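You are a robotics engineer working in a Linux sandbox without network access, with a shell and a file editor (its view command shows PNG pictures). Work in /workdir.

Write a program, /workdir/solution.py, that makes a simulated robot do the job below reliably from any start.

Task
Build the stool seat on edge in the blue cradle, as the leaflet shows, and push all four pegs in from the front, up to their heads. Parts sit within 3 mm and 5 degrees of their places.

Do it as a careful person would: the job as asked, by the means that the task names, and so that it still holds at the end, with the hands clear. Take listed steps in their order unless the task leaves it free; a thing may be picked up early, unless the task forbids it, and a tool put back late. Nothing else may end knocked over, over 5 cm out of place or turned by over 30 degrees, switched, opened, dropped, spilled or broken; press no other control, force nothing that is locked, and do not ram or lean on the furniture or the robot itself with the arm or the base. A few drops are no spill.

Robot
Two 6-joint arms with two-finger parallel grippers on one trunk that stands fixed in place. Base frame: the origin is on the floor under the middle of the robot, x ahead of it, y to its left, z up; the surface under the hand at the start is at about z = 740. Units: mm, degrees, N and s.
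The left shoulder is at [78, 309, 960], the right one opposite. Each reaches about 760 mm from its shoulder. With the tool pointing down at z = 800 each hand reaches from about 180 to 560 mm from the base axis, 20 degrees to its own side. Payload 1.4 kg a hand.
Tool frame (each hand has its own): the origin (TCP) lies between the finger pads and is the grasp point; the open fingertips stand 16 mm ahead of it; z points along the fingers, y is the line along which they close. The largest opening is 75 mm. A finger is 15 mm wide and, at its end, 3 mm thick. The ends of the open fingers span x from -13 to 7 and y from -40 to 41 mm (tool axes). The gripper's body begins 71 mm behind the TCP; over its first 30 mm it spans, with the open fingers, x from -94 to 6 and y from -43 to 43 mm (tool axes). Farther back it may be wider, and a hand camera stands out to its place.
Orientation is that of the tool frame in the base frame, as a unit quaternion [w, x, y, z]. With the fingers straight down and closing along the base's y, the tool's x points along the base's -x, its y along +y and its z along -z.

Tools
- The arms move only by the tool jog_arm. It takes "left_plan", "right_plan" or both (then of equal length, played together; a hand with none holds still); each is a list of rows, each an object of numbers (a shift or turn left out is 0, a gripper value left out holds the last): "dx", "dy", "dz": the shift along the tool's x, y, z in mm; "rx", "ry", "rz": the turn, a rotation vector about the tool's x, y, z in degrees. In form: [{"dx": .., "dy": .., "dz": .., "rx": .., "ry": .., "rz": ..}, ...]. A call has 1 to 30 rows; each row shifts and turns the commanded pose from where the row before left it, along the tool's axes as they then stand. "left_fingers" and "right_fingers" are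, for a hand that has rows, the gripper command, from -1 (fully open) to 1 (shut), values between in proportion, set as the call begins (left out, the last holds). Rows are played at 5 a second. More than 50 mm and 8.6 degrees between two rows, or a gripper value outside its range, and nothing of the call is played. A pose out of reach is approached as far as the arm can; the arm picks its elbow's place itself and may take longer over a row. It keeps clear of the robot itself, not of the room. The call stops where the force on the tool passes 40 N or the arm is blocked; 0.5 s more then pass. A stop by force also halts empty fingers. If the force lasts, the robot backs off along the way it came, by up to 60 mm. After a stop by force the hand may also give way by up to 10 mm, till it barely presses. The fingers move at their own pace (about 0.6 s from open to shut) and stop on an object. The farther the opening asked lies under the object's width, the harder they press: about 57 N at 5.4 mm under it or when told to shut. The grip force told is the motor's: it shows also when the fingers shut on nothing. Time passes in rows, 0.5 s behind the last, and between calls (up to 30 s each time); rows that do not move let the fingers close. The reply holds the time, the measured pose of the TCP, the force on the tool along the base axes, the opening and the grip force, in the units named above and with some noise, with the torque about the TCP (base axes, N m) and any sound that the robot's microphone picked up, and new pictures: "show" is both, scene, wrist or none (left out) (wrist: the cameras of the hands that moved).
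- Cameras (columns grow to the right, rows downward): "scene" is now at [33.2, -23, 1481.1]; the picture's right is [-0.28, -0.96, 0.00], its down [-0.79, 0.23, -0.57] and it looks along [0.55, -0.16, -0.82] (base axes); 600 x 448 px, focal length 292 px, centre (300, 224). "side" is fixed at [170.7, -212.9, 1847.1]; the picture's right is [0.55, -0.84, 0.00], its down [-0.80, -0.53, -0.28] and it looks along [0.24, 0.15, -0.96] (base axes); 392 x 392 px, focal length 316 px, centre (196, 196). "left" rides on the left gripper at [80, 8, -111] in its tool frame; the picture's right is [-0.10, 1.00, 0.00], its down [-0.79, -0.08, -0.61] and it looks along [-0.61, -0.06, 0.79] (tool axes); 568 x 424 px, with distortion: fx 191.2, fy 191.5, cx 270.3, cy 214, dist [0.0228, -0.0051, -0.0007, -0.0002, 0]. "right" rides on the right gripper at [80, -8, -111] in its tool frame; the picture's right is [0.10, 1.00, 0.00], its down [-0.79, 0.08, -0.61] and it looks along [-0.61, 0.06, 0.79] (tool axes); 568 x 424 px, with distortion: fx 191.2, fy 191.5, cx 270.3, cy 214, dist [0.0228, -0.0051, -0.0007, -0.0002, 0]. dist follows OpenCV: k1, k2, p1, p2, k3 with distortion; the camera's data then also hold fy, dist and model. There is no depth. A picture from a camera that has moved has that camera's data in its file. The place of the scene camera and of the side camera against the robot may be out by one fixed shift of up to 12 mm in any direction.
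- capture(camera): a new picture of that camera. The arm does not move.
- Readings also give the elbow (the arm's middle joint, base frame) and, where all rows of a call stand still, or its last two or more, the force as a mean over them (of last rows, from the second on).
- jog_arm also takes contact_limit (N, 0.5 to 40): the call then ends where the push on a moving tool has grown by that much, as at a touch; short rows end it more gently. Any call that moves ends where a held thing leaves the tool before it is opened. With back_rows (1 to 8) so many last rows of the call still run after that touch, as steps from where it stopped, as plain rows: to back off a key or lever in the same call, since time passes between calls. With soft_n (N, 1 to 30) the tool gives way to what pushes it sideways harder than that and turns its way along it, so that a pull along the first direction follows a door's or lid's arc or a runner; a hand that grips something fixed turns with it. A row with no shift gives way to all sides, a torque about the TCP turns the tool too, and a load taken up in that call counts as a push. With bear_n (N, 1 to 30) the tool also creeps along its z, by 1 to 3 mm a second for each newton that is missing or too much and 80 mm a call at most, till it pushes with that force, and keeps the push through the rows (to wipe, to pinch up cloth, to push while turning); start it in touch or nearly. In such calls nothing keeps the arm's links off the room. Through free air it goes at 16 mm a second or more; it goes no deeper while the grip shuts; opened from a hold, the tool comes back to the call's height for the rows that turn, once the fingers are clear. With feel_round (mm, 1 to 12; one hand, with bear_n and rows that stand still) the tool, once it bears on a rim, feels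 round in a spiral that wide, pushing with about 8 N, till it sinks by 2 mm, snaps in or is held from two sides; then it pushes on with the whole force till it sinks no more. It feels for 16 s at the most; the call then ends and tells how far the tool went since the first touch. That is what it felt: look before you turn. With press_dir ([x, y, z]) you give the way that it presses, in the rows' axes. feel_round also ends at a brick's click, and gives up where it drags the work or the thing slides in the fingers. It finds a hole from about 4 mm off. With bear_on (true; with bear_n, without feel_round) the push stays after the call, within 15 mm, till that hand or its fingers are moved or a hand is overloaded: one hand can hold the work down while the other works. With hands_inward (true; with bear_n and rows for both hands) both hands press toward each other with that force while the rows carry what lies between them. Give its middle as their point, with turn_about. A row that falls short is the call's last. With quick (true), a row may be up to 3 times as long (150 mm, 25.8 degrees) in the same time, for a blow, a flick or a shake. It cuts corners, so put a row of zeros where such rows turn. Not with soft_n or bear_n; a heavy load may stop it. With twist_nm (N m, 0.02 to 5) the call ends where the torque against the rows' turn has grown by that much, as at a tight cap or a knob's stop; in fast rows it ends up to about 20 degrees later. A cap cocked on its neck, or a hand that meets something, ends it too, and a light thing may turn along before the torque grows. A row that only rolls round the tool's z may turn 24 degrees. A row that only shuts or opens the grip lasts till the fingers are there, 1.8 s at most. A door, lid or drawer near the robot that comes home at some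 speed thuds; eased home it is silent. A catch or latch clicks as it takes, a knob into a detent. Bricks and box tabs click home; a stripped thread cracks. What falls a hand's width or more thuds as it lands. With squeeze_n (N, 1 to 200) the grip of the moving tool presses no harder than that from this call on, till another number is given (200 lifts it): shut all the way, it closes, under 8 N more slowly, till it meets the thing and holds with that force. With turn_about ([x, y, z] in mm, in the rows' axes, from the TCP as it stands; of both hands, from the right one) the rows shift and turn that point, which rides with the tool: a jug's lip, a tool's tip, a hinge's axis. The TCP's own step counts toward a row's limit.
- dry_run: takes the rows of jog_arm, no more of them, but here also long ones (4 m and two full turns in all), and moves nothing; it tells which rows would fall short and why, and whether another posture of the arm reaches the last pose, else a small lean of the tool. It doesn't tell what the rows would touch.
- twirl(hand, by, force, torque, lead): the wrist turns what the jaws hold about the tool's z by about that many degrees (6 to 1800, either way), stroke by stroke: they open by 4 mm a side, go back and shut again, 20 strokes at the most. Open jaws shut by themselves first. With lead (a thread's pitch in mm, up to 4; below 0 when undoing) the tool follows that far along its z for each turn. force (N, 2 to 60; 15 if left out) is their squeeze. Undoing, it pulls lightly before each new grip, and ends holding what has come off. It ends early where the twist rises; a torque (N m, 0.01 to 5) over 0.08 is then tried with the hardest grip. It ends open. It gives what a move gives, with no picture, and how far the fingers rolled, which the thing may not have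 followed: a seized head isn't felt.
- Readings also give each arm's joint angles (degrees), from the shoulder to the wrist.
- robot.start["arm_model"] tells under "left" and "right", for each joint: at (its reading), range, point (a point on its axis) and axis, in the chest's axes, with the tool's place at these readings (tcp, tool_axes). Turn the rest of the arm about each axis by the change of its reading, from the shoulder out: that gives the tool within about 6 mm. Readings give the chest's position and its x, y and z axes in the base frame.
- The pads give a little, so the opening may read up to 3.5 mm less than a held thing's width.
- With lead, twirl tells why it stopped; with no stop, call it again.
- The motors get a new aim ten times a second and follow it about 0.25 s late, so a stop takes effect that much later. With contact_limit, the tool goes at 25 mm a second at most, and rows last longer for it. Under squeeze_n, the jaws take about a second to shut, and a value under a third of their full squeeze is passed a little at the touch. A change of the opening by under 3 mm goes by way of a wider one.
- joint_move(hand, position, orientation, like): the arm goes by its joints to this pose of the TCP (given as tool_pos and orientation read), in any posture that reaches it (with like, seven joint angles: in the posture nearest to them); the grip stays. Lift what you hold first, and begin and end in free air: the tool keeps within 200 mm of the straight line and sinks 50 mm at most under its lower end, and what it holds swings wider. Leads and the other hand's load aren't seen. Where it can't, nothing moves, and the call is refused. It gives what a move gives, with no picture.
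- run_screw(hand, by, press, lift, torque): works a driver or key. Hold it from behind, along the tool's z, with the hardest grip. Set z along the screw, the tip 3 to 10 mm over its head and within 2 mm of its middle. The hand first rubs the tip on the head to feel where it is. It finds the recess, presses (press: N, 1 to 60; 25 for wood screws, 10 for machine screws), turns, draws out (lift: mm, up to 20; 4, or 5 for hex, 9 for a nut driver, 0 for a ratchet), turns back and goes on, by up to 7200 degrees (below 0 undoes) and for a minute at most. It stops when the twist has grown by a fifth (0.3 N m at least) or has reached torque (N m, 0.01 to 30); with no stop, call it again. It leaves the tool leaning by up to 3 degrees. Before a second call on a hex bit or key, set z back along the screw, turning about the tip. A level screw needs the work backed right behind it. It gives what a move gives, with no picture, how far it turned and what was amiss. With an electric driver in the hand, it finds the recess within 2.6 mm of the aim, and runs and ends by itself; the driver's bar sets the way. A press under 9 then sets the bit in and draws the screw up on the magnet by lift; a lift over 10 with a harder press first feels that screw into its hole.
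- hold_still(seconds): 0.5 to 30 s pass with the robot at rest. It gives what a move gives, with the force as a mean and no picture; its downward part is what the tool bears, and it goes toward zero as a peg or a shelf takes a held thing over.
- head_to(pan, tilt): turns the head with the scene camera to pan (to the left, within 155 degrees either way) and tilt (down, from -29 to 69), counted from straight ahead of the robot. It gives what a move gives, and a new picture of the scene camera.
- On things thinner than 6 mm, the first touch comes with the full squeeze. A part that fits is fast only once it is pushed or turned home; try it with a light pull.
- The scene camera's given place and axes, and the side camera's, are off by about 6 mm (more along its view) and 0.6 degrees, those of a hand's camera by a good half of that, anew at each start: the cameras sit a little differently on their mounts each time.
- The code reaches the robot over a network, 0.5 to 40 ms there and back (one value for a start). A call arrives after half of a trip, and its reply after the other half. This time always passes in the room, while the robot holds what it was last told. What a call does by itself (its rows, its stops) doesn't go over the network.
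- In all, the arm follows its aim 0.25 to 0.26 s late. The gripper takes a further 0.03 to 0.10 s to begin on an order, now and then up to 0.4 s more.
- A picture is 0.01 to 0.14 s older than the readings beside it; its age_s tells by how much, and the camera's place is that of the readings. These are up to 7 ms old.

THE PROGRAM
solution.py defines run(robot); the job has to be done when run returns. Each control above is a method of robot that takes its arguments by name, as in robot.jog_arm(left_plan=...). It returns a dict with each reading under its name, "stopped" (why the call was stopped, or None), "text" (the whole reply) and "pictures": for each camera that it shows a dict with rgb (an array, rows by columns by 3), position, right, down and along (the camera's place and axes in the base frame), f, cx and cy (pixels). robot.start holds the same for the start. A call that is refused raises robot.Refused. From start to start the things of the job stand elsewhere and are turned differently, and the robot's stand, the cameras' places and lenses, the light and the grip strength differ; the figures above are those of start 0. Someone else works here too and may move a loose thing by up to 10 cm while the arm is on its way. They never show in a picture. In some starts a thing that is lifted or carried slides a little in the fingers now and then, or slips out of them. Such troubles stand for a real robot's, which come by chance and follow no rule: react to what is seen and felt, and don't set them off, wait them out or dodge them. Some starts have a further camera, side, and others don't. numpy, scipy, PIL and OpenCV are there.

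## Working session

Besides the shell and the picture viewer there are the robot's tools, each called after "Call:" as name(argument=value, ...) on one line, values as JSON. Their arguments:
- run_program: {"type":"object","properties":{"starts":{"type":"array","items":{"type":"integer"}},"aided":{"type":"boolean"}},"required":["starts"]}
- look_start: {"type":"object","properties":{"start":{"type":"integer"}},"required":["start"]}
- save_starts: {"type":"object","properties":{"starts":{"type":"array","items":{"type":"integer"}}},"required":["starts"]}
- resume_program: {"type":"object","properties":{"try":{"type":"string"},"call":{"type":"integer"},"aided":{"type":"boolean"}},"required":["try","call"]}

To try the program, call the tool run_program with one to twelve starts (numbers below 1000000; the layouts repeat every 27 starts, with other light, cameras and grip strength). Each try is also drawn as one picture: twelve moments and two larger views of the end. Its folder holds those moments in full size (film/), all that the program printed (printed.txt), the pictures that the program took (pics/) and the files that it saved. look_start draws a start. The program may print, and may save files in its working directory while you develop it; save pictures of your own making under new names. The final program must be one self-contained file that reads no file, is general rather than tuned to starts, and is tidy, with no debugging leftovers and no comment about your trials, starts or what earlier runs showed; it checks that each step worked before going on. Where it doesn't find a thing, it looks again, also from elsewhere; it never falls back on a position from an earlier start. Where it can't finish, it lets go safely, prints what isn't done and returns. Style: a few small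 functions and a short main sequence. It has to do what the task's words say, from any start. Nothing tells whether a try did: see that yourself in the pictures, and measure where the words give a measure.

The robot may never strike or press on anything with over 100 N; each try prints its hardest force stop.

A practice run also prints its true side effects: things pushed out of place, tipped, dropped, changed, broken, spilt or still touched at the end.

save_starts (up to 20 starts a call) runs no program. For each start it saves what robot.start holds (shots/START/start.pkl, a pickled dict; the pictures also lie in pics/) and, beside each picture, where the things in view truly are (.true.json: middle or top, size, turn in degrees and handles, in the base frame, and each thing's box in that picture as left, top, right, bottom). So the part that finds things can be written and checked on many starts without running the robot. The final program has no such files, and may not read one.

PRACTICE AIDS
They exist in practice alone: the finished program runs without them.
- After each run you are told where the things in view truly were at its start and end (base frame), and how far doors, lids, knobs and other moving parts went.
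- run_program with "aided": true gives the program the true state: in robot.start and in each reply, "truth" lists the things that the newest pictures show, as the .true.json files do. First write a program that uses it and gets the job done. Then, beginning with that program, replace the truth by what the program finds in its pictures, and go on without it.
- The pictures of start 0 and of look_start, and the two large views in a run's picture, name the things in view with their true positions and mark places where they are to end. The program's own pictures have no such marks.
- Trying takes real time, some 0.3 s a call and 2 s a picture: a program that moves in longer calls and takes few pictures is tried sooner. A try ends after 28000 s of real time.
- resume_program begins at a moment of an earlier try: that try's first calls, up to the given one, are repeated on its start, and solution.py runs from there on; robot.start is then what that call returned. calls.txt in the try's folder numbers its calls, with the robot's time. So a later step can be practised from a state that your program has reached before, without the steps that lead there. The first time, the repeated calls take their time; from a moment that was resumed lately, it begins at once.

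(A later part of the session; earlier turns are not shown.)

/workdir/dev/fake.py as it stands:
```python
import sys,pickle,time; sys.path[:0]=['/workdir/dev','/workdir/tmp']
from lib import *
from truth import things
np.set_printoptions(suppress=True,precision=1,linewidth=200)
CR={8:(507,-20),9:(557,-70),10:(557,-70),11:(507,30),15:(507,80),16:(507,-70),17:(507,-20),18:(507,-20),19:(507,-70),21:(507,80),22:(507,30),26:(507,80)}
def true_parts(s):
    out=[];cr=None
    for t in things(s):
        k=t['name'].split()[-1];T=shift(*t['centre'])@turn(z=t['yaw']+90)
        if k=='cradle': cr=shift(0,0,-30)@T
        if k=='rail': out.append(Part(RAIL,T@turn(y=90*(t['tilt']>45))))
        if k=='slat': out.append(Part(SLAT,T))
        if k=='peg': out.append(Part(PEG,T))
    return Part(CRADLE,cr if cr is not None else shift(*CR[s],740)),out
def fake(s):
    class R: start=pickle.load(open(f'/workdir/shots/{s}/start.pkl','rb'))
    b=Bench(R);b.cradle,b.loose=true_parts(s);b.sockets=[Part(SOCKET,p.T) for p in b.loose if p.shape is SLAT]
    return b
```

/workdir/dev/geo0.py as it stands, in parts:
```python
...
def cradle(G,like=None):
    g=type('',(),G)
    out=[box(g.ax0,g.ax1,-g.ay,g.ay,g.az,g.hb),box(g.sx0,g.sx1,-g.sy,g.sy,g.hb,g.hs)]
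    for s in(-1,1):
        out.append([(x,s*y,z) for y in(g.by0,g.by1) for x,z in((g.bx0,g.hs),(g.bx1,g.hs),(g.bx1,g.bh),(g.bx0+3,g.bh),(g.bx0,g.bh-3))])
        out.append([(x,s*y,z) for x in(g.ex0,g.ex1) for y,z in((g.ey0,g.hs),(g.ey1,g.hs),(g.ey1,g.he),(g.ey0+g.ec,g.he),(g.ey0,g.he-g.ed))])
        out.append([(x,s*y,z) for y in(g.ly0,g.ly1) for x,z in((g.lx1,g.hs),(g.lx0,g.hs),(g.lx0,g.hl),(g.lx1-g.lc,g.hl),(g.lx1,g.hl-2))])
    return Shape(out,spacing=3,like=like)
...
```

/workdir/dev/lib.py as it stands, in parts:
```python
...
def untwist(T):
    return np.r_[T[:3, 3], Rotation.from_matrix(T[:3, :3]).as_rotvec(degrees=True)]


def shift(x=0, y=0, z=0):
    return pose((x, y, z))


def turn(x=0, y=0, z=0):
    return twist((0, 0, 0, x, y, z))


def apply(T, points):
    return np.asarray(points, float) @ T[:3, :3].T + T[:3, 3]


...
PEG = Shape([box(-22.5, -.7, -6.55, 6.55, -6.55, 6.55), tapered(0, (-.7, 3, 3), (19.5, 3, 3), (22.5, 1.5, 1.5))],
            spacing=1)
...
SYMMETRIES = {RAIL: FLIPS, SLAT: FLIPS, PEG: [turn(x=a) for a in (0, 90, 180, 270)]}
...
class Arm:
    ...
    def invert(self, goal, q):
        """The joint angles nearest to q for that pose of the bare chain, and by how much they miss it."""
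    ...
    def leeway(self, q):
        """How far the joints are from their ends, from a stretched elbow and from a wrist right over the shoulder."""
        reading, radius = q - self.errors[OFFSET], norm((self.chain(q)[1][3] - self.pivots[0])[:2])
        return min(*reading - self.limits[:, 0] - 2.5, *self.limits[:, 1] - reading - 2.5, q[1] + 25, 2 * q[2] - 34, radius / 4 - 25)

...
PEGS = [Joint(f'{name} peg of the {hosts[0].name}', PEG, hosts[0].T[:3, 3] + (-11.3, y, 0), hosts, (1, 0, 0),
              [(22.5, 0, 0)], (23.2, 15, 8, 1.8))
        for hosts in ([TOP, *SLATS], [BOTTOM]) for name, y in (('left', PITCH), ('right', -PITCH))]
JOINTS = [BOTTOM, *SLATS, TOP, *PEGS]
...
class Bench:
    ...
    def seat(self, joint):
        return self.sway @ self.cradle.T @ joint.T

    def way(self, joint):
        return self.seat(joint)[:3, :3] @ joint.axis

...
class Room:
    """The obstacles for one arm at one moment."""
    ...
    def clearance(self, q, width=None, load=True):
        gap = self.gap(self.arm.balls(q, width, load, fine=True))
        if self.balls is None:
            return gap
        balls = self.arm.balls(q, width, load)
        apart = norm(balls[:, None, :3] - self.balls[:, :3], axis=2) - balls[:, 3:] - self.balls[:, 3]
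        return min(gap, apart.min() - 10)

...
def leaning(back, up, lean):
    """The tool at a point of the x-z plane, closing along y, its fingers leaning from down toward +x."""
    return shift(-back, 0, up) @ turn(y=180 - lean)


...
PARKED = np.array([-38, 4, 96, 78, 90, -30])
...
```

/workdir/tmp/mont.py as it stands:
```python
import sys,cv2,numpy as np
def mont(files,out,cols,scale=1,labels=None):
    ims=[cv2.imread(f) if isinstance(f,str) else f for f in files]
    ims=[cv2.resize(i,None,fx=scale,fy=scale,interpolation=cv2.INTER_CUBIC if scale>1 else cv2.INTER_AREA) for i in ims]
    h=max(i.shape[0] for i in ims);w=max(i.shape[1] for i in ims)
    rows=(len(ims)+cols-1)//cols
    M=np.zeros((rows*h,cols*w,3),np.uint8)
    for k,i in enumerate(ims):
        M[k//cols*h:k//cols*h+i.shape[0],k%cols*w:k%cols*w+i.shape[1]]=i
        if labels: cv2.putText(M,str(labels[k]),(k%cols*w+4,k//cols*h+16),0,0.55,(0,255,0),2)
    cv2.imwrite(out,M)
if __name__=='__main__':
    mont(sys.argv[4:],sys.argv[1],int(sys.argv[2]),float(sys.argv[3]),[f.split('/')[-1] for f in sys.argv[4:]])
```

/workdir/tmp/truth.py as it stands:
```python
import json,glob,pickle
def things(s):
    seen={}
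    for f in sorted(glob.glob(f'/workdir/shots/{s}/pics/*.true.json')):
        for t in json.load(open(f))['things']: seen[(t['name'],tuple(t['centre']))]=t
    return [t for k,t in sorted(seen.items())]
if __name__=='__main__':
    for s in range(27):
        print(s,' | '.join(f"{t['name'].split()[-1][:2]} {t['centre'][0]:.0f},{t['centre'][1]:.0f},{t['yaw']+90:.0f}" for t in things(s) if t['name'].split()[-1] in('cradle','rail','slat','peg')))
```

```bash
cd /workdir; export OMP_NUM_THREADS=1 OPENBLAS_NUM_THREADS=1; python3 tmp/plan.py 3 9; ls shots/3 shots/3/pics 2>/dev/null| head -20; python3 - <<'E'
import sys;sys.path[:0]=['/workdir/dev','/workdir/tmp']
from fake import *
b=fake(3);print(untwist(b.cradle.T))
for p in b.loose: print(p.shape.size.round(),untwist(p.T),untwist(inv(b.cradle.T)@p.T)[:3])
for j in JOINTS: print(j.name,b.seat(j)[:3,3])
print([a.pivots[0] for a in b.arms],b.arms[1].limits,b.arms[1].zero)
E
cat dev/x2.py
```

```text
3 19s R:r0+0 LR:l0+0 LR:l0+0 L:l0+3 R:r1+2 R:r0+0 :l0LAY LR:r0LAY :r1LAY rrrrrrrrr
9 21s LR:r0+0 LR:l2+0 LR:l0+0 LR:l0+1 LR:r0>7+2 LR:l0+0 R:r0+0 LR:l0+0 R:r0+0 rlrrrlrlr
shots/3:
pics
start.pkl

shots/3/pics:
000_left.json
000_left.png
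000_left.true.json
000_right.json
000_right.png
000_right.true.json
000_scene.json
000_scene.png
000_scene.true.json
000_side.json
000_side.png
000_side.true.json
[ 380. -337.  740.    0.    0.  -45.]
116.0 [ 116. -720.  755.    0.    0.   38.] [  84.1 -457.5   15. ]
116.0 [ 355. -548.  764.    0.    0.  -30.] [ 131.5 -166.9   24. ]
110.0 [512. -15. 859.   0.   0. -45.] [-134.4  321.   119. ]
110.0 [569. -72. 859.   0.   0. -45.] [-53.7 321.  119. ]
110.0 [ 625. -128.  859.    0.    0.  -45.] [ 25.5 321.  119. ]
24.0 [ 199. -451.  756.    0.    0.  -43.] [ -47.4 -208.6   16. ]
24.0 [ 272. -518.  756.    0.    0.  -43.] [  51.6 -204.4   16. ]
24.0 [ 456. -114.  756.    0.    0.  -45.] [-103.9  211.4   16. ]
24.0 [ 527. -185.  756.    0.    0.  -45.] [ -3.5 211.4  16. ]
bottom rail [ 380.  -337.   788.5]
left slat [ 430.9 -286.1  883.5]
middle slat [ 380.  -337.   883.5]
right slat [ 329.1 -387.9  883.5]
top rail [ 380.  -337.   978.5]
left peg of the top rail [ 422.9 -278.1  978.5]
right peg of the top rail [ 321.1 -379.9  978.5]
left peg of the bottom rail [ 422.9 -278.1  788.5]
right peg of the bottom rail [ 321.1 -379.9  788.5]
[array([ 60. , 300. , 919.2]), array([  60. , -300. ,  919.2])] [[-148.  173.]
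 [ -88.  118.]
 [   2.  175.]
 [ -88.   88.]
 [   2.  178.]
 [-118.  118.]] [-25.7   2.9  97.6  78.8  90.2 -25.1]
import re
def run(robot):
    b=Bench(Spy(robot));out=[]
    for a in b.arms: park(b,a)
    a=b.arms[0]
    for n in range(260):
        if n<80: q0=np.array([47,49,90,-35,132,11])+RNG.normal(size=6)*(6,6,8,12,8,10)*(n>0)
        elif n<120: q0=np.array([46,37,103,-26,133,23])+RNG.normal(size=6)*(6,6,8,12,8,10)*(n>80)
        else: q0=RNG.uniform((-40,-20,40,-80,30,-100),(80,80,170,85,150,100))
        path=np.linspace(a.aim,q0,31)[1:]
        P=[a.chain(q)[0] for q in [a.aim,*path]]
        rows=[dict(zip(('dx','dy','dz','rx','ry','rz'),untwist(inv(x)@y).tolist())) for x,y in zip(P,P[1:])]
        try: t=robot.dry_run(**{a.name+'_plan':rows})['text']
        except robot.Refused as e: t='every refused'
        out.append((path,t))
        if 'every' not in t:
            k=int(re.search(r'row (\d+)',t).group(1))-1
            log(n,path[k].round(),P[k+1][:3,3].round(),t[:150])
    pickle.dump(out,open('dry.pkl','wb'))
```

Call:
look_start(start=3)

```text
t: 0.0
left_tool_pos: [308.3, 304.0, 993.5]
left_orientation: [0.007, 0.003, 1.0, 0.004]
left_ft_force: [-0.1, 0.5, -0.5]
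left_torque: [0.01, -0.01, -0.01]
left_width: 74.8
left_gripper_force: 0.1
left_joint angles: [-0.5, 3.7, 0.0, 97.6, 77.9, 90.5, -0.8]
left_elbow: [97.3, 299.2, 1221.7]
right_tool_pos: [275.3, -424.9, 997.4]
right_orientation: [0.004, 0.005, 1.0, -0.004]
right_ft_force: [0.2, -0.1, -0.7]
right_torque: [-0.04, 0.0, -0.01]
right_width: 74.9
right_gripper_force: 0.0
right_joint angles: [-25.7, 2.9, 0.0, 97.6, 78.8, 90.2, -25.1]
right_elbow: [91.0, -313.8, 1226.2]
chest position: [-0.0, -0.0, 960.1]
chest axes: [[1.0, 0.0, 0.0], [0.0, 1.0, 0.0], [0.0, 0.0, 1.0]]
head pan, tilt: [-37.1, 50.9]
pictures: runs/045_start3/pics/000_scene.png, runs/045_start3/pics/000_right.png, runs/045_start3/pics/000_left.png, runs/045_start3/pics/000_side.png
```

```bash
cd /workdir; python3 tmp/mont.py tmp/m.jpg 2 1.5 runs/045_start3/pics/000_scene.png runs/045_start3/pics/000_side.png; export OMP_NUM_THREADS=1 OPENBLAS_NUM_THREADS=1; cat > tmp/l3.py <<'E'
import sys;sys.path[:0]=['/workdir/dev','/workdir/tmp']
from fake import *
b=fake(3)
for a in b.arms: a.reading=PARKED.astype(float)
for j in JOINTS[:5]: b.built[j]=0
b.loose=[p for p in b.loose if p.shape is PEG]
for j in PEGS:
  for a in b.arms:
    print(j.name,a.name)
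    seat=b.seat(j);room=Room(b,a,more=[(PEG,seat)],floor=0,alone=True)
    for name,G in [(f'lean{l}',leaning(20.5,12,l)) for l in (25,38,45,52,60,70)]+[(f'h{h}l{l}',shift(x=-11.5)@turn(z=h)@leaning(l/3.5,12,l)) for h,l in ((0,0),(0,20))]:
      for k,S in enumerate(SYMMETRIES[PEG]):
        out=[];ok=0
        for back in (0,25,48):
            T=shift(*-back*b.way(j))@seat@S@G
            goal=T;wrist,rest=(apply(P,(-44,0,-170))-a.pivots[0] for P in (goal,a.rest))
            swing=np.degrees(np.arctan2(wrist[1],wrist[0])-np.arctan2(rest[1],rest[0]))
            q,miss=a.invert(goal,np.r_[a.zero[0]+swing*a.axes[0,2],20,80,20,90,0])
            out.append(f'{q.round().astype(int)} m{miss:.0f} lw{a.leeway(q):.0f} c{room.clearance(q,20,False):.0f}');ok+=miss<15
        if ok and k in(0,1,3): print('  ',name,k,*out)
E
python3 tmp/l3.py | cut -c1-170
```

```text
left peg of the top rail left
   lean25 3 [ 42  82  26 -18  23  90] m5 lw18 c0 [ 42  72  46 -28  22  90] m0 lw18 c6 [ 42  65  61 -36  22  90] m0 lw18 c27
   lean38 1 [ 74  91   8 -10 170 -91] m54 lw-18 c-23 [ 75  82  27 -19 172 -90] m30 lw4 c6 [ 76  78  35 -23 172 -90] m9 lw3 c3
   lean38 3 [ 43  68  55 -33  36  90] m0 lw26 c-0 [ 43  61  68 -39  36  90] m0 lw26 c5 [ 43  56  79 -45  36  90] m0 lw26 c27
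   lean45 0 [ 60  70   5  60 101  11] m42 lw-24 c12 [ 61  69   5  62 101  11] m22 lw-24 c20 [ 62  63  14  59 102  12] m0 lw-6 c27
   lean45 1 [ 74  82  27 -19 164 -90] m31 lw12 c6 [ 75  83  23 -16 165 -90] m15 lw10 c5 [ 77  76  38 -24 167 -90] m0 lw9 c3
   lean45 3 [ 44  63  65 -38  44  90] m0 lw26 c0 [ 44  57  77 -44  44  90] m0 lw26 c5 [ 44  52  86 -48  44  90] m0 lw26 c27
   lean52 0 [ 61  70   5  53 102  10] m17 lw-24 c0 [ 61  55  34  40 103  10] m0 lw30 c7 [ 62  45  52  32 103  11] m0 lw47 c27
   lean52 1 [ 74  94   2  -6 157 -90] m11 lw-30 c-37 [ 75  76  39 -25 158 -90] m0 lw17 c7 [ 76  68  54 -32 159 -90] m0 lw16 c2
   lean52 3 [ 45  58  74 -42  52  90] m0 lw26 c-0 [ 45  53  84 -47  52  90] m0 lw26 c7 [ 45  49  92 -52  52  90] m0 lw26 c27
   lean60 0 [ 61  53  44  24 104   8] m0 lw39 c-0 [ 62  44  59  18 105   9] m0 lw54 c9 [ 63  38  69  14 105   9] m0 lw63 c28
   lean60 1 [ 74  75  41 -25 149 -90] m0 lw25 c-0 [ 75  67  57 -34 150 -90] m0 lw25 c6 [ 76  61  68 -39 151 -90] m0 lw24 c1
   lean60 3 [ 47  55  81 -46  62  90] m0 lw26 c-0 [ 47  50  91 -51  62  90] m0 lw26 c9 [ 47  46  98 -55  62  90] m0 lw26 c28
   lean70 0 [ 62  45  66   0 106   6] m0 lw61 c3 [ 63  39  76  -4 107   6] m0 lw64 c8 [ 63  34  85  -7 107   7] m0 lw59 c29
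   lean70 1 [ 73  65  60 -35 138 -90] m0 lw25 c1 [ 74  60  71 -41 139 -90] m0 lw25 c6 [ 75  55  80 -45 140 -90] m0 lw25 c1
   lean70 3 [ 50  51  88 -49  75  90] m0 lw26 c1 [ 50  47  97 -54  75  90] m0 lw26 c8 [ 50  43 104 -57  75  90] m0 lw26 c29
   h0l20 3 [ 42  82  27 -19  18  90] m25 lw13 c3 [ 42  84  22 -16  17  90] m0 lw11 c4 [ 42  71  49 -30  17  90] m0 lw12 c23
left peg of the top rail right
   lean25 0 [ 10   9  92  64 110  52] m0 lw22 c1 [ 14   6  95  65 111  56] m0 lw21 c6 [ 17   4  98  66 112  60] m0 lw19 c27
   lean25 1 [-19  10 167 -87  51  90] m0 lw-2 c-23 [-16   7 172 -88  54  90] m4 lw-2 c-9 [-12   3 175 -88  58  90] m8 lw-2 c3
   lean38 0 [ 16   3 102  54 122  54] m0 lw28 c0 [ 20   1 104  57 124  59] m0 lw26 c5 [ 24   0 105  60 125  64] m0 lw25 c27
   lean38 1 [-11   6 173 -88  72  90] m6 lw-2 c-8 [ -6   2 175 -88  77  90] m15 lw-2 c-4 [ -1  -3 175 -88  82  90] m50 lw-2 c12
   lean45 0 [ 19   0 107  48 129  55] m0 lw25 c0 [ 23  -1 108  52 131  60] m0 lw24 c5 [ 27  -2 109  56 132  66] m0 lw23 c27
   lean45 1 [ -5   4 175 -88  85  90] m6 lw-2 c-2 [  1   0 175 -88  91  90] m28 lw-2 c-2 [  7  -6 175 -87  97  90] m64 lw-2 c16
   lean52 0 [ 22  -2 112  43 136  55] m0 lw23 c-0 [ 26  -3 113  48 138  61] m0 lw22 c7 [ 31  -3 112  53 140  68] m0 lw22 c27
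   lean52 1 [  1   3 175 -88  98  90] m7 lw-2 c-5 [  8  -1 175 -88 105  90] m34 lw-2 c2 [ 16  -6 175 -87 113  90] m64 lw-2 c16
   lean60 0 [ 25  -3 118  35 144  54] m0 lw22 c-0 [ 30  -4 118  42 147  62] m0 lw21 c9 [ 34  -3 116  49 148  70] m0 lw22 c28
   lean60 1 [ 10   3 175 -88 115  90] m6 lw-2 c-4 [ 17   0 175 -88 122  90] m26 lw-2 c-3 [ 25  -3 175 -88 130  90] m46 lw-2 c11
   lean70 0 [ 29  -5 126  21 154  50] m0 lw20 c3 [ 34  -4 124  32 157  60] m0 lw18 c8 [ 38  -3 121  44 159  71] m0 lw17 c29
   lean70 1 [ 19   5 174 -88 134  90] m7 lw-2 c-3 [ 26   4 175 -88 141  90] m6 lw-2 c2 [ 34   2 175 -88 149  90] m13 lw-2 c4
   h0l0 0 [ 0 26 70 84 90 45] m0 lw2 c-8 [ 3 22 76 82 90 48] m0 lw3 c3 [ 5 18 81 81 90 50] m0 lw5 c14
   h0l0 1 [-26  20 149 -79  19  90] m0 lw6 c-29 [-24  17 155 -82  21  90] m0 lw4 c-46 [-22  14 160 -84  23  90] m0 lw1 c-23
   h0l20 0 [  8  12  88  67 106  51] m0 lw18 c-2 [ 11   9  92  68 106  54] m0 lw18 c4 [ 14   7  94  69 107  58] m0 lw17 c23
   h0l20 1 [-22  12 164 -86  43  90] m0 lw-0 c-23 [-19   9 169 -88  46  90] m0 lw-2 c-22 [-16   6 174 -88  49  90] m5 lw-2 c1
right peg of the top rail left
   lean25 3 [56 94  2 -6 36 90] m18 lw-30 c-17 [ 56  77  36 -23  36  90] m0 lw26 c-9 [ 56  68  54 -32  36  90] m0 lw26 c14
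   lean38 3 [ 57  73  45 -28  50  90] m0 lw26 c-8 [ 58  65  61 -36  51  90] m0 lw26 c5 [ 58  59  72 -41  51  90] m0 lw26 c27
   lean45 3 [ 59  67  56 -33  59  90] m0 lw26 c0 [ 59  61  69 -40  59  90] m0 lw26 c5 [ 60  56  79 -45  60  90] m0 lw26 c27
   lean52 3 [ 60  63  64 -37  67  90] m0 lw26 c-0 [ 61  57  76 -43  68  90] m0 lw26 c7 [ 62  53  85 -48  69  90] m0 lw26 c24
   lean60 0 [ 74  73   8  42 115  15] m39 lw-18 c6 [ 76  71  10  43 116  16] m22 lw-14 c8 [ 77  66  17  41 117  17] m0 lw-0 c1
   lean60 3 [ 62  60  71 -41  77  90] m0 lw26 c-0 [ 63  55  81 -46  78  90] m0 lw26 c9 [ 64  51  89 -50  79  90] m0 lw26 c21
   lean70 0 [ 75  69  21  23 118  11] m4 lw8 c1 [ 77  58  42  13 120  12] m0 lw38 c-2 [ 78  50  56   7 121  13] m0 lw51 c-12
   lean70 1 [ 84  82  27 -19 148 -90] m38 lw20 c-28 [ 85  94   2  -6 150 -90] m20 lw-30 c-35 [ 87  88  14 -12 152 -90] m0 lw-6 c-42
   lean70 3 [ 65  58  75 -43  90  90] m0 lw26 c1 [ 66  53  85 -48  91  90] m0 lw26 c8 [ 67  49  93 -52  92  90] m0 lw26 c21
   h0l20 3 [ 55  82  27 -19  31  90] m34 lw20 c-12 [ 56  81  29 -19  31  90] m9 lw24 c-10 [ 56  75  41 -26  31  90] m0 lw25 c1
right peg of the top rail right
   lean25 0 [-11 -15 116  58 104  31] m0 lw10 c1 [ -7 -19 119  61 105  35] m0 lw6 c6 [ -3 -23 121  63 106  39] m0 lw2 c27
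   lean25 1 [-61   8 170 -88   9  90] m1 lw-2 c-5 [-63   4 175 -88   7  90] m4 lw-2 c2 [-65  -2 175 -88   5  90] m29 lw-2 c8
   lean38 0 [ -5 -25 126  48 113  33] m0 lw0 c0 [  0 -29 127  52 116  38] m0 lw-4 c5 [  6 -31 128  57 118  44] m0 lw-6 c27
   lean45 0 [ -1 -29 131  42 119  34] m0 lw-4 c0 [  5 -33 132  48 123  40] m0 lw-8 c5 [ 11 -35 133  53 126  46] m0 lw-10 c27
   lean52 0 [  3 -34 137  36 126  34] m0 lw-9 c-0 [  9 -37 137  43 130  41] m0 lw-12 c7 [ 17 -38 137  51 134  49] m0 lw-13 c27
   lean60 0 [  7 -38 143  29 133  33] m0 lw-13 c-0 [ 15 -41 143  37 139  41] m0 lw-16 c9 [ 23 -41 141  47 144  52] m0 lw-16 c26
   lean70 0 [ 13 -43 152  16 143  29] m0 lw-18 c3 [ 22 -45 151  28 150  39] m0 lw-20 c7 [ 31 -43 147  43 156  54] m0 lw-18 c2
   h0l0 0 [-20   7  95  78  90  25] m0 lw7 c-8 [-18   2 101  78  90  27] m0 lw8 c3 [-15  -3 105  78  90  30] m0 lw8 c14
   h0l20 0 [-13 -11 112  62 100  30] m0 lw14 c-2 [-10 -15 115  64 101  33] m0 lw10 c4 [ -6 -19 117  66 102  37] m0 lw6 c23
   h0l20 1 [-60  10 166 -87   5  90] m0 lw-1 c-5 [-62   7 172 -88   3  90] m1 lw-2 c1 [-64  -6 175 -68   2  79] m4 lw-2 c14
left peg of the bottom rail left
   lean25 3 [ 42 110  11 -29  23  89] m36 lw-13 c-7 [ 42 104  23 -37  22  90] m16 lw11 c-8 [ 42  97  39 -47  22  90] m0 lw18 c-6
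   lean38 0 [60 77 27 38 99 12] m20 lw20 c-2 [60 76 29 38 99 12] m0 lw25 c5 [ 61  65  51  27 100  13] m0 lw46 c24
   lean38 3 [ 43 103  27 -40  36  90] m0 lw12 c-14 [ 43  92  51 -53  36  90] m0 lw23 c-8 [ 43  87  64 -61  36  90] m0 lw25 c-9
   lean45 0 [ 60  76  33  27 101  11] m0 lw28 c0 [ 61  65  54  17 101  11] m0 lw49 c5 [ 62  59  66  11 102  12] m0 lw56 c24
   lean45 3 [ 44  94  47 -51  44  90] m0 lw21 c-11 [ 44  88  62 -60  44  90] m0 lw26 c-10 [ 44  84  72 -66  44  90] m0 lw19 c-11
   lean52 0 [ 61  68  54   8 102  10] m0 lw48 c-0 [ 61  61  67   1 103  10] m0 lw55 c7 [ 62  56  77  -4 103  11] m0 lw60 c25
   lean52 1 [ 74 111   7 -27 156 -89] m39 lw-20 c-83 [ 75 102  27 -39 158 -89] m17 lw13 c-74 [ 76 103  26 -40 159 -90] m0 lw12 c-80
   lean52 3 [ 45  90  58 -57  52  90] m0 lw26 c-12 [ 45  85  70 -65  52  90] m0 lw21 c-8 [ 45  81  79 -71  52  90] m0 lw15 c-10
   lean60 0 [ 61  64  67 -10 104   8] m0 lw52 c-0 [ 62  59  78 -16 105   9] m0 lw57 c9 [ 63  55  87 -20 105   9] m0 lw61 c26
   lean60 1 [ 74 102  27 -39 148 -90] m16 lw13 c-74 [ 75 101  32 -43 150 -90] m0 lw15 c-71 [ 76  93  50 -53 151 -90] m0 lw23 c-68
   lean60 3 [ 47  86  67 -63  62  90] m0 lw23 c-7 [ 47  82  77 -69  62  90] m0 lw16 c-6 [ 47  79  86 -75  62  90] m0 lw11 c-9
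   lean70 0 [ 62  64  78 -30 106   6] m0 lw52 c2 [ 63  59  87 -35 107   6] m0 lw50 c2 [ 63  56  95 -39 107   7] m0 lw46 c2
   lean70 1 [ 73  98  39 -46 138 -90] m0 lw18 c-59 [ 74  91  55 -56 139 -90] m0 lw25 c-55 [ 75  86  65 -62 140 -90] m0 lw24 c-65
   lean70 3 [ 50  83  74 -67  75  90] m0 lw18 c-7 [ 50  80  84 -74  75  90] m0 lw12 c-2 [ 50  77  91 -79  75  90] m0 lw7 c-0
   h0l20 3 [ 42 113   2 -23  18  88] m49 lw-30 c1 [ 42 102  27 -37  18  89] m27 lw13 c-1 [ 42 113   6 -28  17  89] m4 lw-21 c-5
left peg of the bottom rail right
   lean25 0 [ 10  22 122  21 110  52] m0 lw47 c-20 [ 14  20 125  21 111  56] m0 lw45 c-4 [ 17  18 127  22 112  60] m0 lw43 c19
   lean38 0 [ 16  20 130  10 122  54] m0 lw43 c-3 [ 20  18 132  12 124  59] m0 lw41 c5 [ 24  17 133  14 125  64] m0 lw39 c24
   lean45 0 [ 19  20 133   3 129  55] m0 lw39 c0 [ 23  18 135   6 131  60] m0 lw38 c5 [ 27  18 136  10 132  66] m0 lw37 c24
   lean52 0 [ 22  21 137  -4 136  55] m0 lw36 c-0 [ 26  20 138   1 138  61] m0 lw35 c7 [ 31  19 138   6 140  68] m0 lw35 c25
   lean60 0 [ 25  23 140 -14 144  54] m0 lw31 c-0 [ 30  22 140  -7 147  62] m0 lw29 c9 [ 34  22 139   1 148  70] m0 lw27 c26
   lean70 0 [ 29  28 144 -30 154  50] m0 lw21 c2 [ 34  27 143 -18 157  60] m0 lw18 c2 [ 38  27 140  -5 159  71] m0 lw17 c2
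   h0l0 0 [  0  35 101  44  90  45] m0 lw42 c-26 [  3  32 106  42  90  48] m0 lw44 c-41 [  5  30 110  40  90  50] m0 lw45 c-51
   h0l20 0 [  8  24 118  25 106  51] m0 lw49 c-39 [ 11  22 121  25 106  54] m0 lw47 c-17 [ 14  20 124  25 107  58] m0 lw45 c6
right peg of the bottom rail left
   lean25 3 [ 56 114   2 -25  36  89] m43 lw-30 c-8 [ 56 112   8 -29  36  90] m23 lw-19 c-13 [ 56 104  25 -39  36  90] m0 lw12 c-20
   lean38 3 [ 57 103  25 -38  51  90] m12 lw12 c-16 [ 58  97  40 -47  51  90] m0 lw18 c-20 [ 58  90  56 -56  51  90] m0 lw25 c-19
   lean45 0 [ 73  79  27  31 109  20] m47 lw20 c11 [ 74  78  28  32 110  21] m27 lw22 c-1 [ 75  87  10  42 111  22] m8 lw-15 c-12
   lean45 3 [ 59 101  31 -42  59  90] m0 lw14 c-20 [ 59  92  52 -54  59  90] m0 lw24 c-20 [ 60  87  64 -61  60  90] m0 lw24 c-5
   lean52 0 [ 74  79  31  21 112  18] m25 lw26 c5 [ 75  90   8  34 113  19] m4 lw-18 c-17 [ 76  73  42  17 114  20] m0 lw37 c-11
   lean52 3 [ 60  95  45 -50  67  90] m0 lw21 c-20 [ 61  89  60 -59  68  90] m0 lw26 c-13 [ 62  84  71 -65  69  90] m0 lw20 c-4
   lean60 0 [ 75  87  19  17 115  16] m3 lw4 c-11 [ 76  75  44   5 116  17] m0 lw40 c-10 [ 77  68  58  -2 117  17] m0 lw47 c-14
   lean60 3 [ 62  91  54 -55  77  90] m0 lw24 c-20 [ 63  86  66 -62  78  90] m0 lw23 c-11 [ 64  83  76 -68  79  90] m0 lw17 c-18
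   lean70 0 [ 75  78  45 -11 118  11] m0 lw37 c-31 [ 77  72  59 -18 120  12] m0 lw44 c-43 [ 78  67  69 -23 121  13] m0 lw49 c-50
   lean70 3 [ 65  89  60 -59  90  90] m0 lw26 c-22 [ 66  84  71 -65  91  90] m0 lw20 c-23 [ 67  81  80 -71  92  90] m0 lw15 c-32
right peg of the bottom rail right
   lean25 0 [-11   2 149   8 104  31] m0 lw24 c-28 [ -7  -2 153   9 105  35] m0 lw20 c-4 [ -3  -6 156  11 106  39] m0 lw16 c-10
   lean38 0 [ -5  -2 159  -8 113  33] m0 lw13 c-3 [  0  -6 162  -5 116  38] m0 lw10 c-3 [  6 -10 165  -1 118  44] m0 lw8 c-19
   lean45 0 [ -1  -2 164 -18 119  34] m0 lw8 c0 [  5  -7 167 -14 123  40] m0 lw5 c-6 [ 11 -10 169  -8 126  46] m0 lw4 c-22
   lean52 0 [  3   1 169 -31 126  34] m0 lw3 c-0 [  9  -4 172 -24 130  41] m0 lw1 c-7 [ 17  -8 172 -16 134  49] m0 lw0 c-23
   lean60 0 [  7   9 174 -50 133  33] m0 lw-2 c-5 [ 15   5 175 -41 139  41] m7 lw-2 c-0 [ 23   0 175 -28 144  52] m6 lw-2 c-17
   lean60 3 [ 24  75 100  88 171  90] m25 lw-2 c-47 [ 29  75 103  88 166  90] m19 lw-2 c-45 [ 34  74 104  88 161  90] m15 lw-2 c-43
   lean70 3 [ 27  73 108  88 178  90] m2 lw-2 c-39 [ 32  73 110  87 173  90] m0 lw-1 c-39 [ 37  73 111  86 168  90] m0 lw-0 c-39
   h0l0 0 [-20  21 125  35  90  25] m0 lw46 c-26 [-18  17 130  33  90  27] m0 lw42 c-41 [-15  13 135  32  90  30] m0 lw37 c-51
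   h0l0 1 [-55  75 101  88  10 -90] m24 lw-2 c-46 [-56  74 108  88  11 -90] m3 lw-2 c-40 [-58  73 114  84  13 -90] m0 lw2 c-50
   h0l20 0 [-13   6 144  13 100  30] m0 lw29 c-48 [-10   2 148  14 101  33] m0 lw24 c-22 [ -6  -2 152  15 102  37] m0 lw21 c-3
```

View /workdir/tmp/m.jpg

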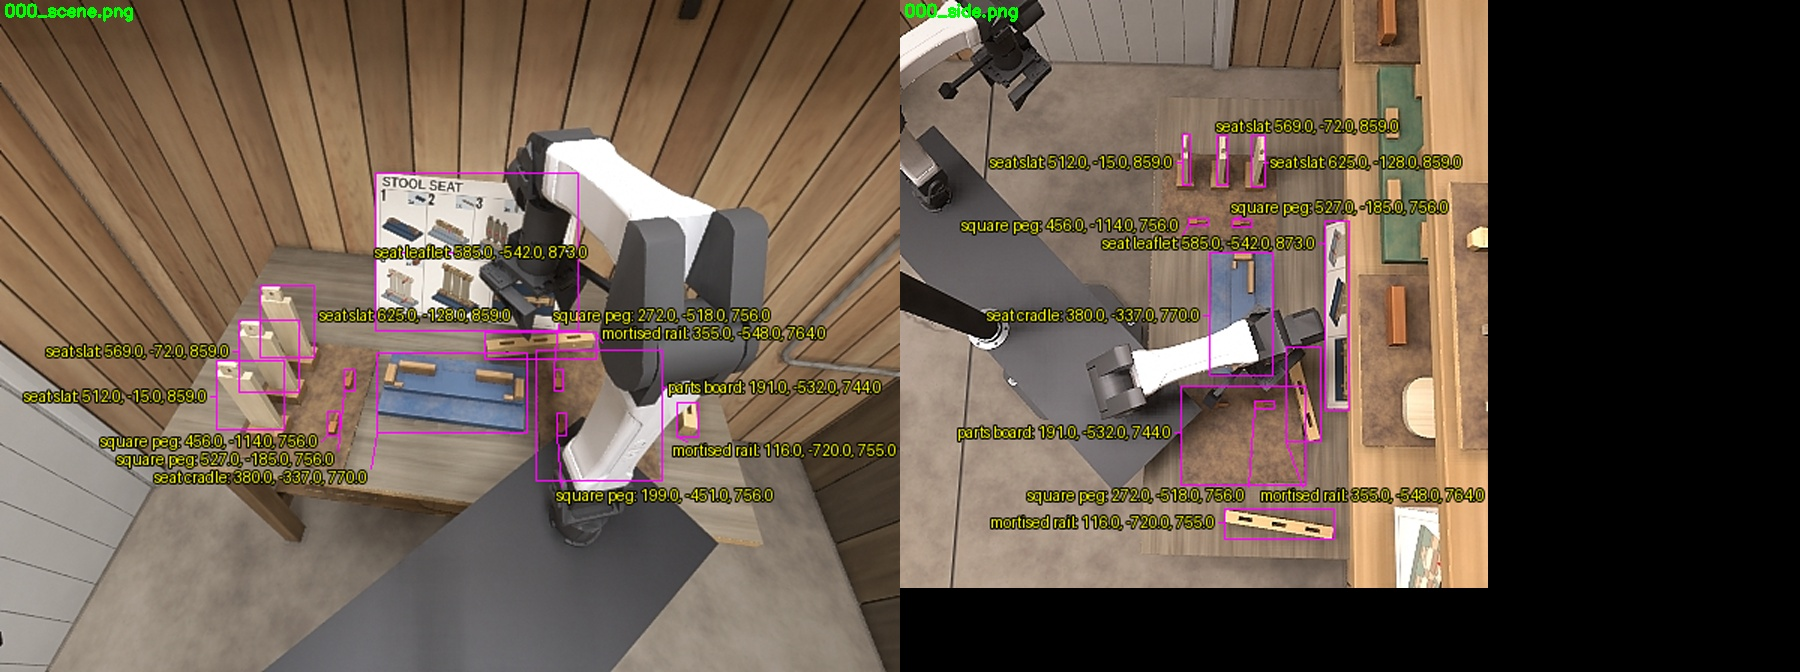

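```bash
cd /workdir && ls && wc -l src/*.py && cat src/a_geometry.py src/b_shapes.py
```

```text
dev
pics
runs
shots
solution.py
src
src_v1
src_v2
src_v3
src_v4
src_v5
src_v6
start0
tmp
   71 src/a_geometry.py
   96 src/b_shapes.py
  174 src/c_tracker.py
  284 src/d_arm.py
  207 src/e_bench.py
  138 src/f_finding.py
  140 src/g_grasps.py
  286 src/h_steps.py
  239 src/i_joining.py
 1635 total
"""Builds the stool seat on edge in the cradle: rail, three slats, top rail, four pegs.

Every part is found and tracked by fitting the edges of its model to the camera pictures. The
arms are soft and their readings inexact, so each arm is calibrated on the cradle as it works,
and every part is lined up by sight before it is pushed home. Units: mm, degrees, N.
"""
import contextlib
import functools
import itertools

import cv2
import numpy as np
from numpy.linalg import inv, norm, solve
from scipy.ndimage import gaussian_filter
from scipy.spatial import ConvexHull, cKDTree
from scipy.spatial.transform import Rotation

RNG = np.random.default_rng(0)
EYE = np.eye(4)
UP = np.array([0., 0., 1.])
SIDES = (-1, 1)


class Setback(Exception):
    """A step did not work out; the job goes on from what the cameras then show."""


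# ---------------------------------------------------------------- poses

def pose(position=(0, 0, 0), axes=EYE[:3, :3]):
    T = np.eye(4)
    T[:3, :3], T[:3, 3] = axes, position
    return T


def twist(v):
    """The pose of a shift v[:3] and a rotation vector v[3:]."""
    return pose(v[:3], cv2.Rodrigues(np.radians(np.array(v[3:], float)))[0])


def untwist(T):
    return np.r_[T[:3, 3], Rotation.from_matrix(T[:3, :3]).as_rotvec(degrees=True)]


def shift(x=0, y=0, z=0):
    return pose((x, y, z))


def turn(x=0, y=0, z=0):
    return twist((0, 0, 0, x, y, z))


def apply(T, points):
    return np.asarray(points, float) @ T[:3, :3].T + T[:3, 3]


def adjoint(T):
    """Turns small twists in the frame T into twists in the frame that T is given in."""
    A = np.zeros((6, 6))
    A[:3, :3] = A[3:, 3:] = T[:3, :3]
    A[:3, 3:] = np.radians(np.cross(T[:3, 3], T[:3, :3].T).T)
    return A


def spread(*sigmas):
    """The covariance of a twist, from six deviations or one for shifts and one for turns."""
    return np.diag(np.repeat(np.square(sigmas, dtype=float), 6 // len(sigmas)))


def box(x0, x1, y0, y1, z0, z1):
    return list(itertools.product((x0, x1), (y0, y1), (z0, z1)))


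# ---------------------------------------------------------------- models of the things

class Shape:
    """Convex solids and flat marks, with points sampled along their edges."""

    def __init__(self, solids, marks=(), spacing=2.5):
        solids = [np.array(corners, float) for corners in solids]
        self.bounds = [(v.min(0), v.max(0)) for v in solids]
        self.hulls, edges = [], []
        for v in solids:
            planes = ConvexHull(v).equations
            planes = planes[np.unique(planes.round(4) + 0., axis=0, return_index=True)[1]]
            on = np.abs(v @ planes[:, :3].T + planes[:, 3]) < 1e-3
            self.hulls.append(planes)
            edges += [(v[i], v[j], planes[on[i] & on[j]]) for i in range(len(v)) for j in range(i)
                      if (on[i] & on[j]).sum() == 2]
        for line, normal in marks:
            line, plane = np.array(line, float), np.r_[normal, -np.dot(normal, line[0])]
            edges += [(a, b, np.array([plane, plane])) for a, b in zip(line, line[1:])]
        samples = [(a + (b - a) * (k + .5) / n, (b - a) / n, faces, number)
                   for number, (a, b, faces) in enumerate(edges)
                   for n in [int(norm(b - a) / spacing)] for k in range(n)]
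        self.points, self.steps, self.faces, self.edge = map(np.array, zip(*samples))
        self.size = norm(self.points, axis=1).max()
        bend = (self.faces[:, 0, :3] * self.faces[:, 1, :3]).sum(1)
        self.blunt = (bend > .5) & (bend < .9999)

    @property
    def core(self):
        """Some points well inside the main solid."""
        low, high = self.bounds[0]
        return (low + high) / 2 + (high - low) * np.array(list(itertools.product((-.3, .3), (-.4, -.15, .15, .4), (-.3, .3))))

    def holds(self, points):
        return np.any([(points @ planes[:, :3].T + planes[:, 3] < 0).all(1) for planes in self.hulls], 0)

    def hides(self, eye, points):
        """Which of the points the solids hide from the eye."""
        result = np.zeros(len(points), bool)
        for planes in self.hulls:
            rate = (points - eye) @ planes[:, :3].T + 1e-9
            t = -(planes[:, :3] @ eye + planes[:, 3] + .3) / rate
            result |= np.where(rate < 0, t, 0).max(1) < np.where(rate > 0, t, 1).min(1).clip(None, 1)
        return result


def opening(axis, level, centre, half):
    """The rim of a rectangular hole in the face that lies at that level along the axis."""
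    rim = np.array([(-1, -1), (1, -1), (1, 1), (-1, 1), (-1, -1)]) * half + centre
    return np.insert(rim.astype(float), axis, level, axis=1), np.sign(level) * np.eye(3)[axis]


def tapered(axis, *sections):
    """The corners of a bar along the axis; a section is its level and two half widths."""
    return [np.insert(np.array([a * u, b * v], float), axis, level)
            for level, u, v in sections for a in SIDES for b in SIDES]


def cradle_solids():
    solids = [box(-70.3, 66.8, -140, 140, 3.4, 20.1), box(-23.8, 28.3, -135, 135, 20.1, 33.2)]
    for s in SIDES:
        solids.append([(x, s * y, z) for y in (40.4, 110.8) for x, z in
                       ((12.9, 33.2), (23.2, 33.2), (23.2, 60), (15.9, 60), (12.9, 57))])
        solids.append([(x, s * y, z) for x in (-19.6, 19.8) for y, z in
                       ((116.2, 33.2), (133.6, 33.2), (133.6, 50), (120.3, 50), (116.2, 47))])
        solids.append([(x, s * y, z) for y in (98.4, 114.7) for x, z in
                       ((-13, 33.2), (-23.1, 33.2), (-23.1, 41), (-15.1, 41), (-13, 39))])
    return solids


# In the cradle's axes: x from the front to the back, y along the rails, z up.
PITCH = 72
CRADLE = Shape(cradle_solids(), spacing=3)
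RAIL = Shape([box(-12, 12, -115, 115, -15, 15)],
             [opening(2, 15 * s, (0, y), (4.25, 15.25)) for s in SIDES for y in (-PITCH, 0, PITCH)]
             + [opening(0, 12 * s, (y, 0), (3.4, 3.4)) for s in SIDES for y in (-PITCH, PITCH)], 2)
SLAT_SOLIDS = [box(-6.8, 6.8, -26.8, 26.8, -79.5, 79.5),
               *(tapered(2, (79.5 * s, 4, 15), (106 * s, 4, 15), (109 * s, 2.25, 13.25)) for s in SIDES)]
SLAT_HOLES = [opening(0, 4 * s, (0, z), (3.65, 3.65)) for s in SIDES for z in (-95, 95)]
SOCKET_SOLID = box(-21, 21, -32, 32, -110, -81)
SLAT, SOCKET = Shape(SLAT_SOLIDS, SLAT_HOLES, 1.5), Shape([SOCKET_SOLID])
STORED_SLAT = Shape([*SLAT_SOLIDS[::2], SOCKET_SOLID], SLAT_HOLES[1::2])
PEG = Shape([box(-22.5, -.7, -6.55, 6.55, -6.55, 6.55), tapered(0, (-.7, 3, 3), (19.5, 3, 3), (22.5, 1.5, 1.5))],
            spacing=1)
FLIPS = [EYE, turn(x=180), turn(y=180), turn(z=180)]
SYMMETRIES = {RAIL: FLIPS, SLAT: FLIPS, PEG: [turn(x=a) for a in (0, 90, 180, 270)]}

# In the tool's axes; a finger's y counts from its pad.
FINGER_OUTLINE = np.array([(-62, 3.7, -40), (-6.5, -.5, 14), (6.9, .2, 16), (4, 5.1, 13),
                           (4, 6.35, -2), (3, 13.2, -18), (2, 25.8, -45)])
FINGER_SECTIONS = np.array([(16, -12, 7, 3), (-2, -26, 6, 6.5), (-45, -66, 3, 26), (-68, -86, 2, 31)])
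FINGERS = [Shape([[(x, s * y, z) for z, x0, x1, thick in FINGER_SECTIONS for x in (x0, x1) for y in (0, thick)]],
                 spacing=20) for s in SIDES]
PALM = Shape([box(-94, 6, -45, 45, -101, -62), box(-76, -12, -32, 32, -170, -101)], spacing=20)
```

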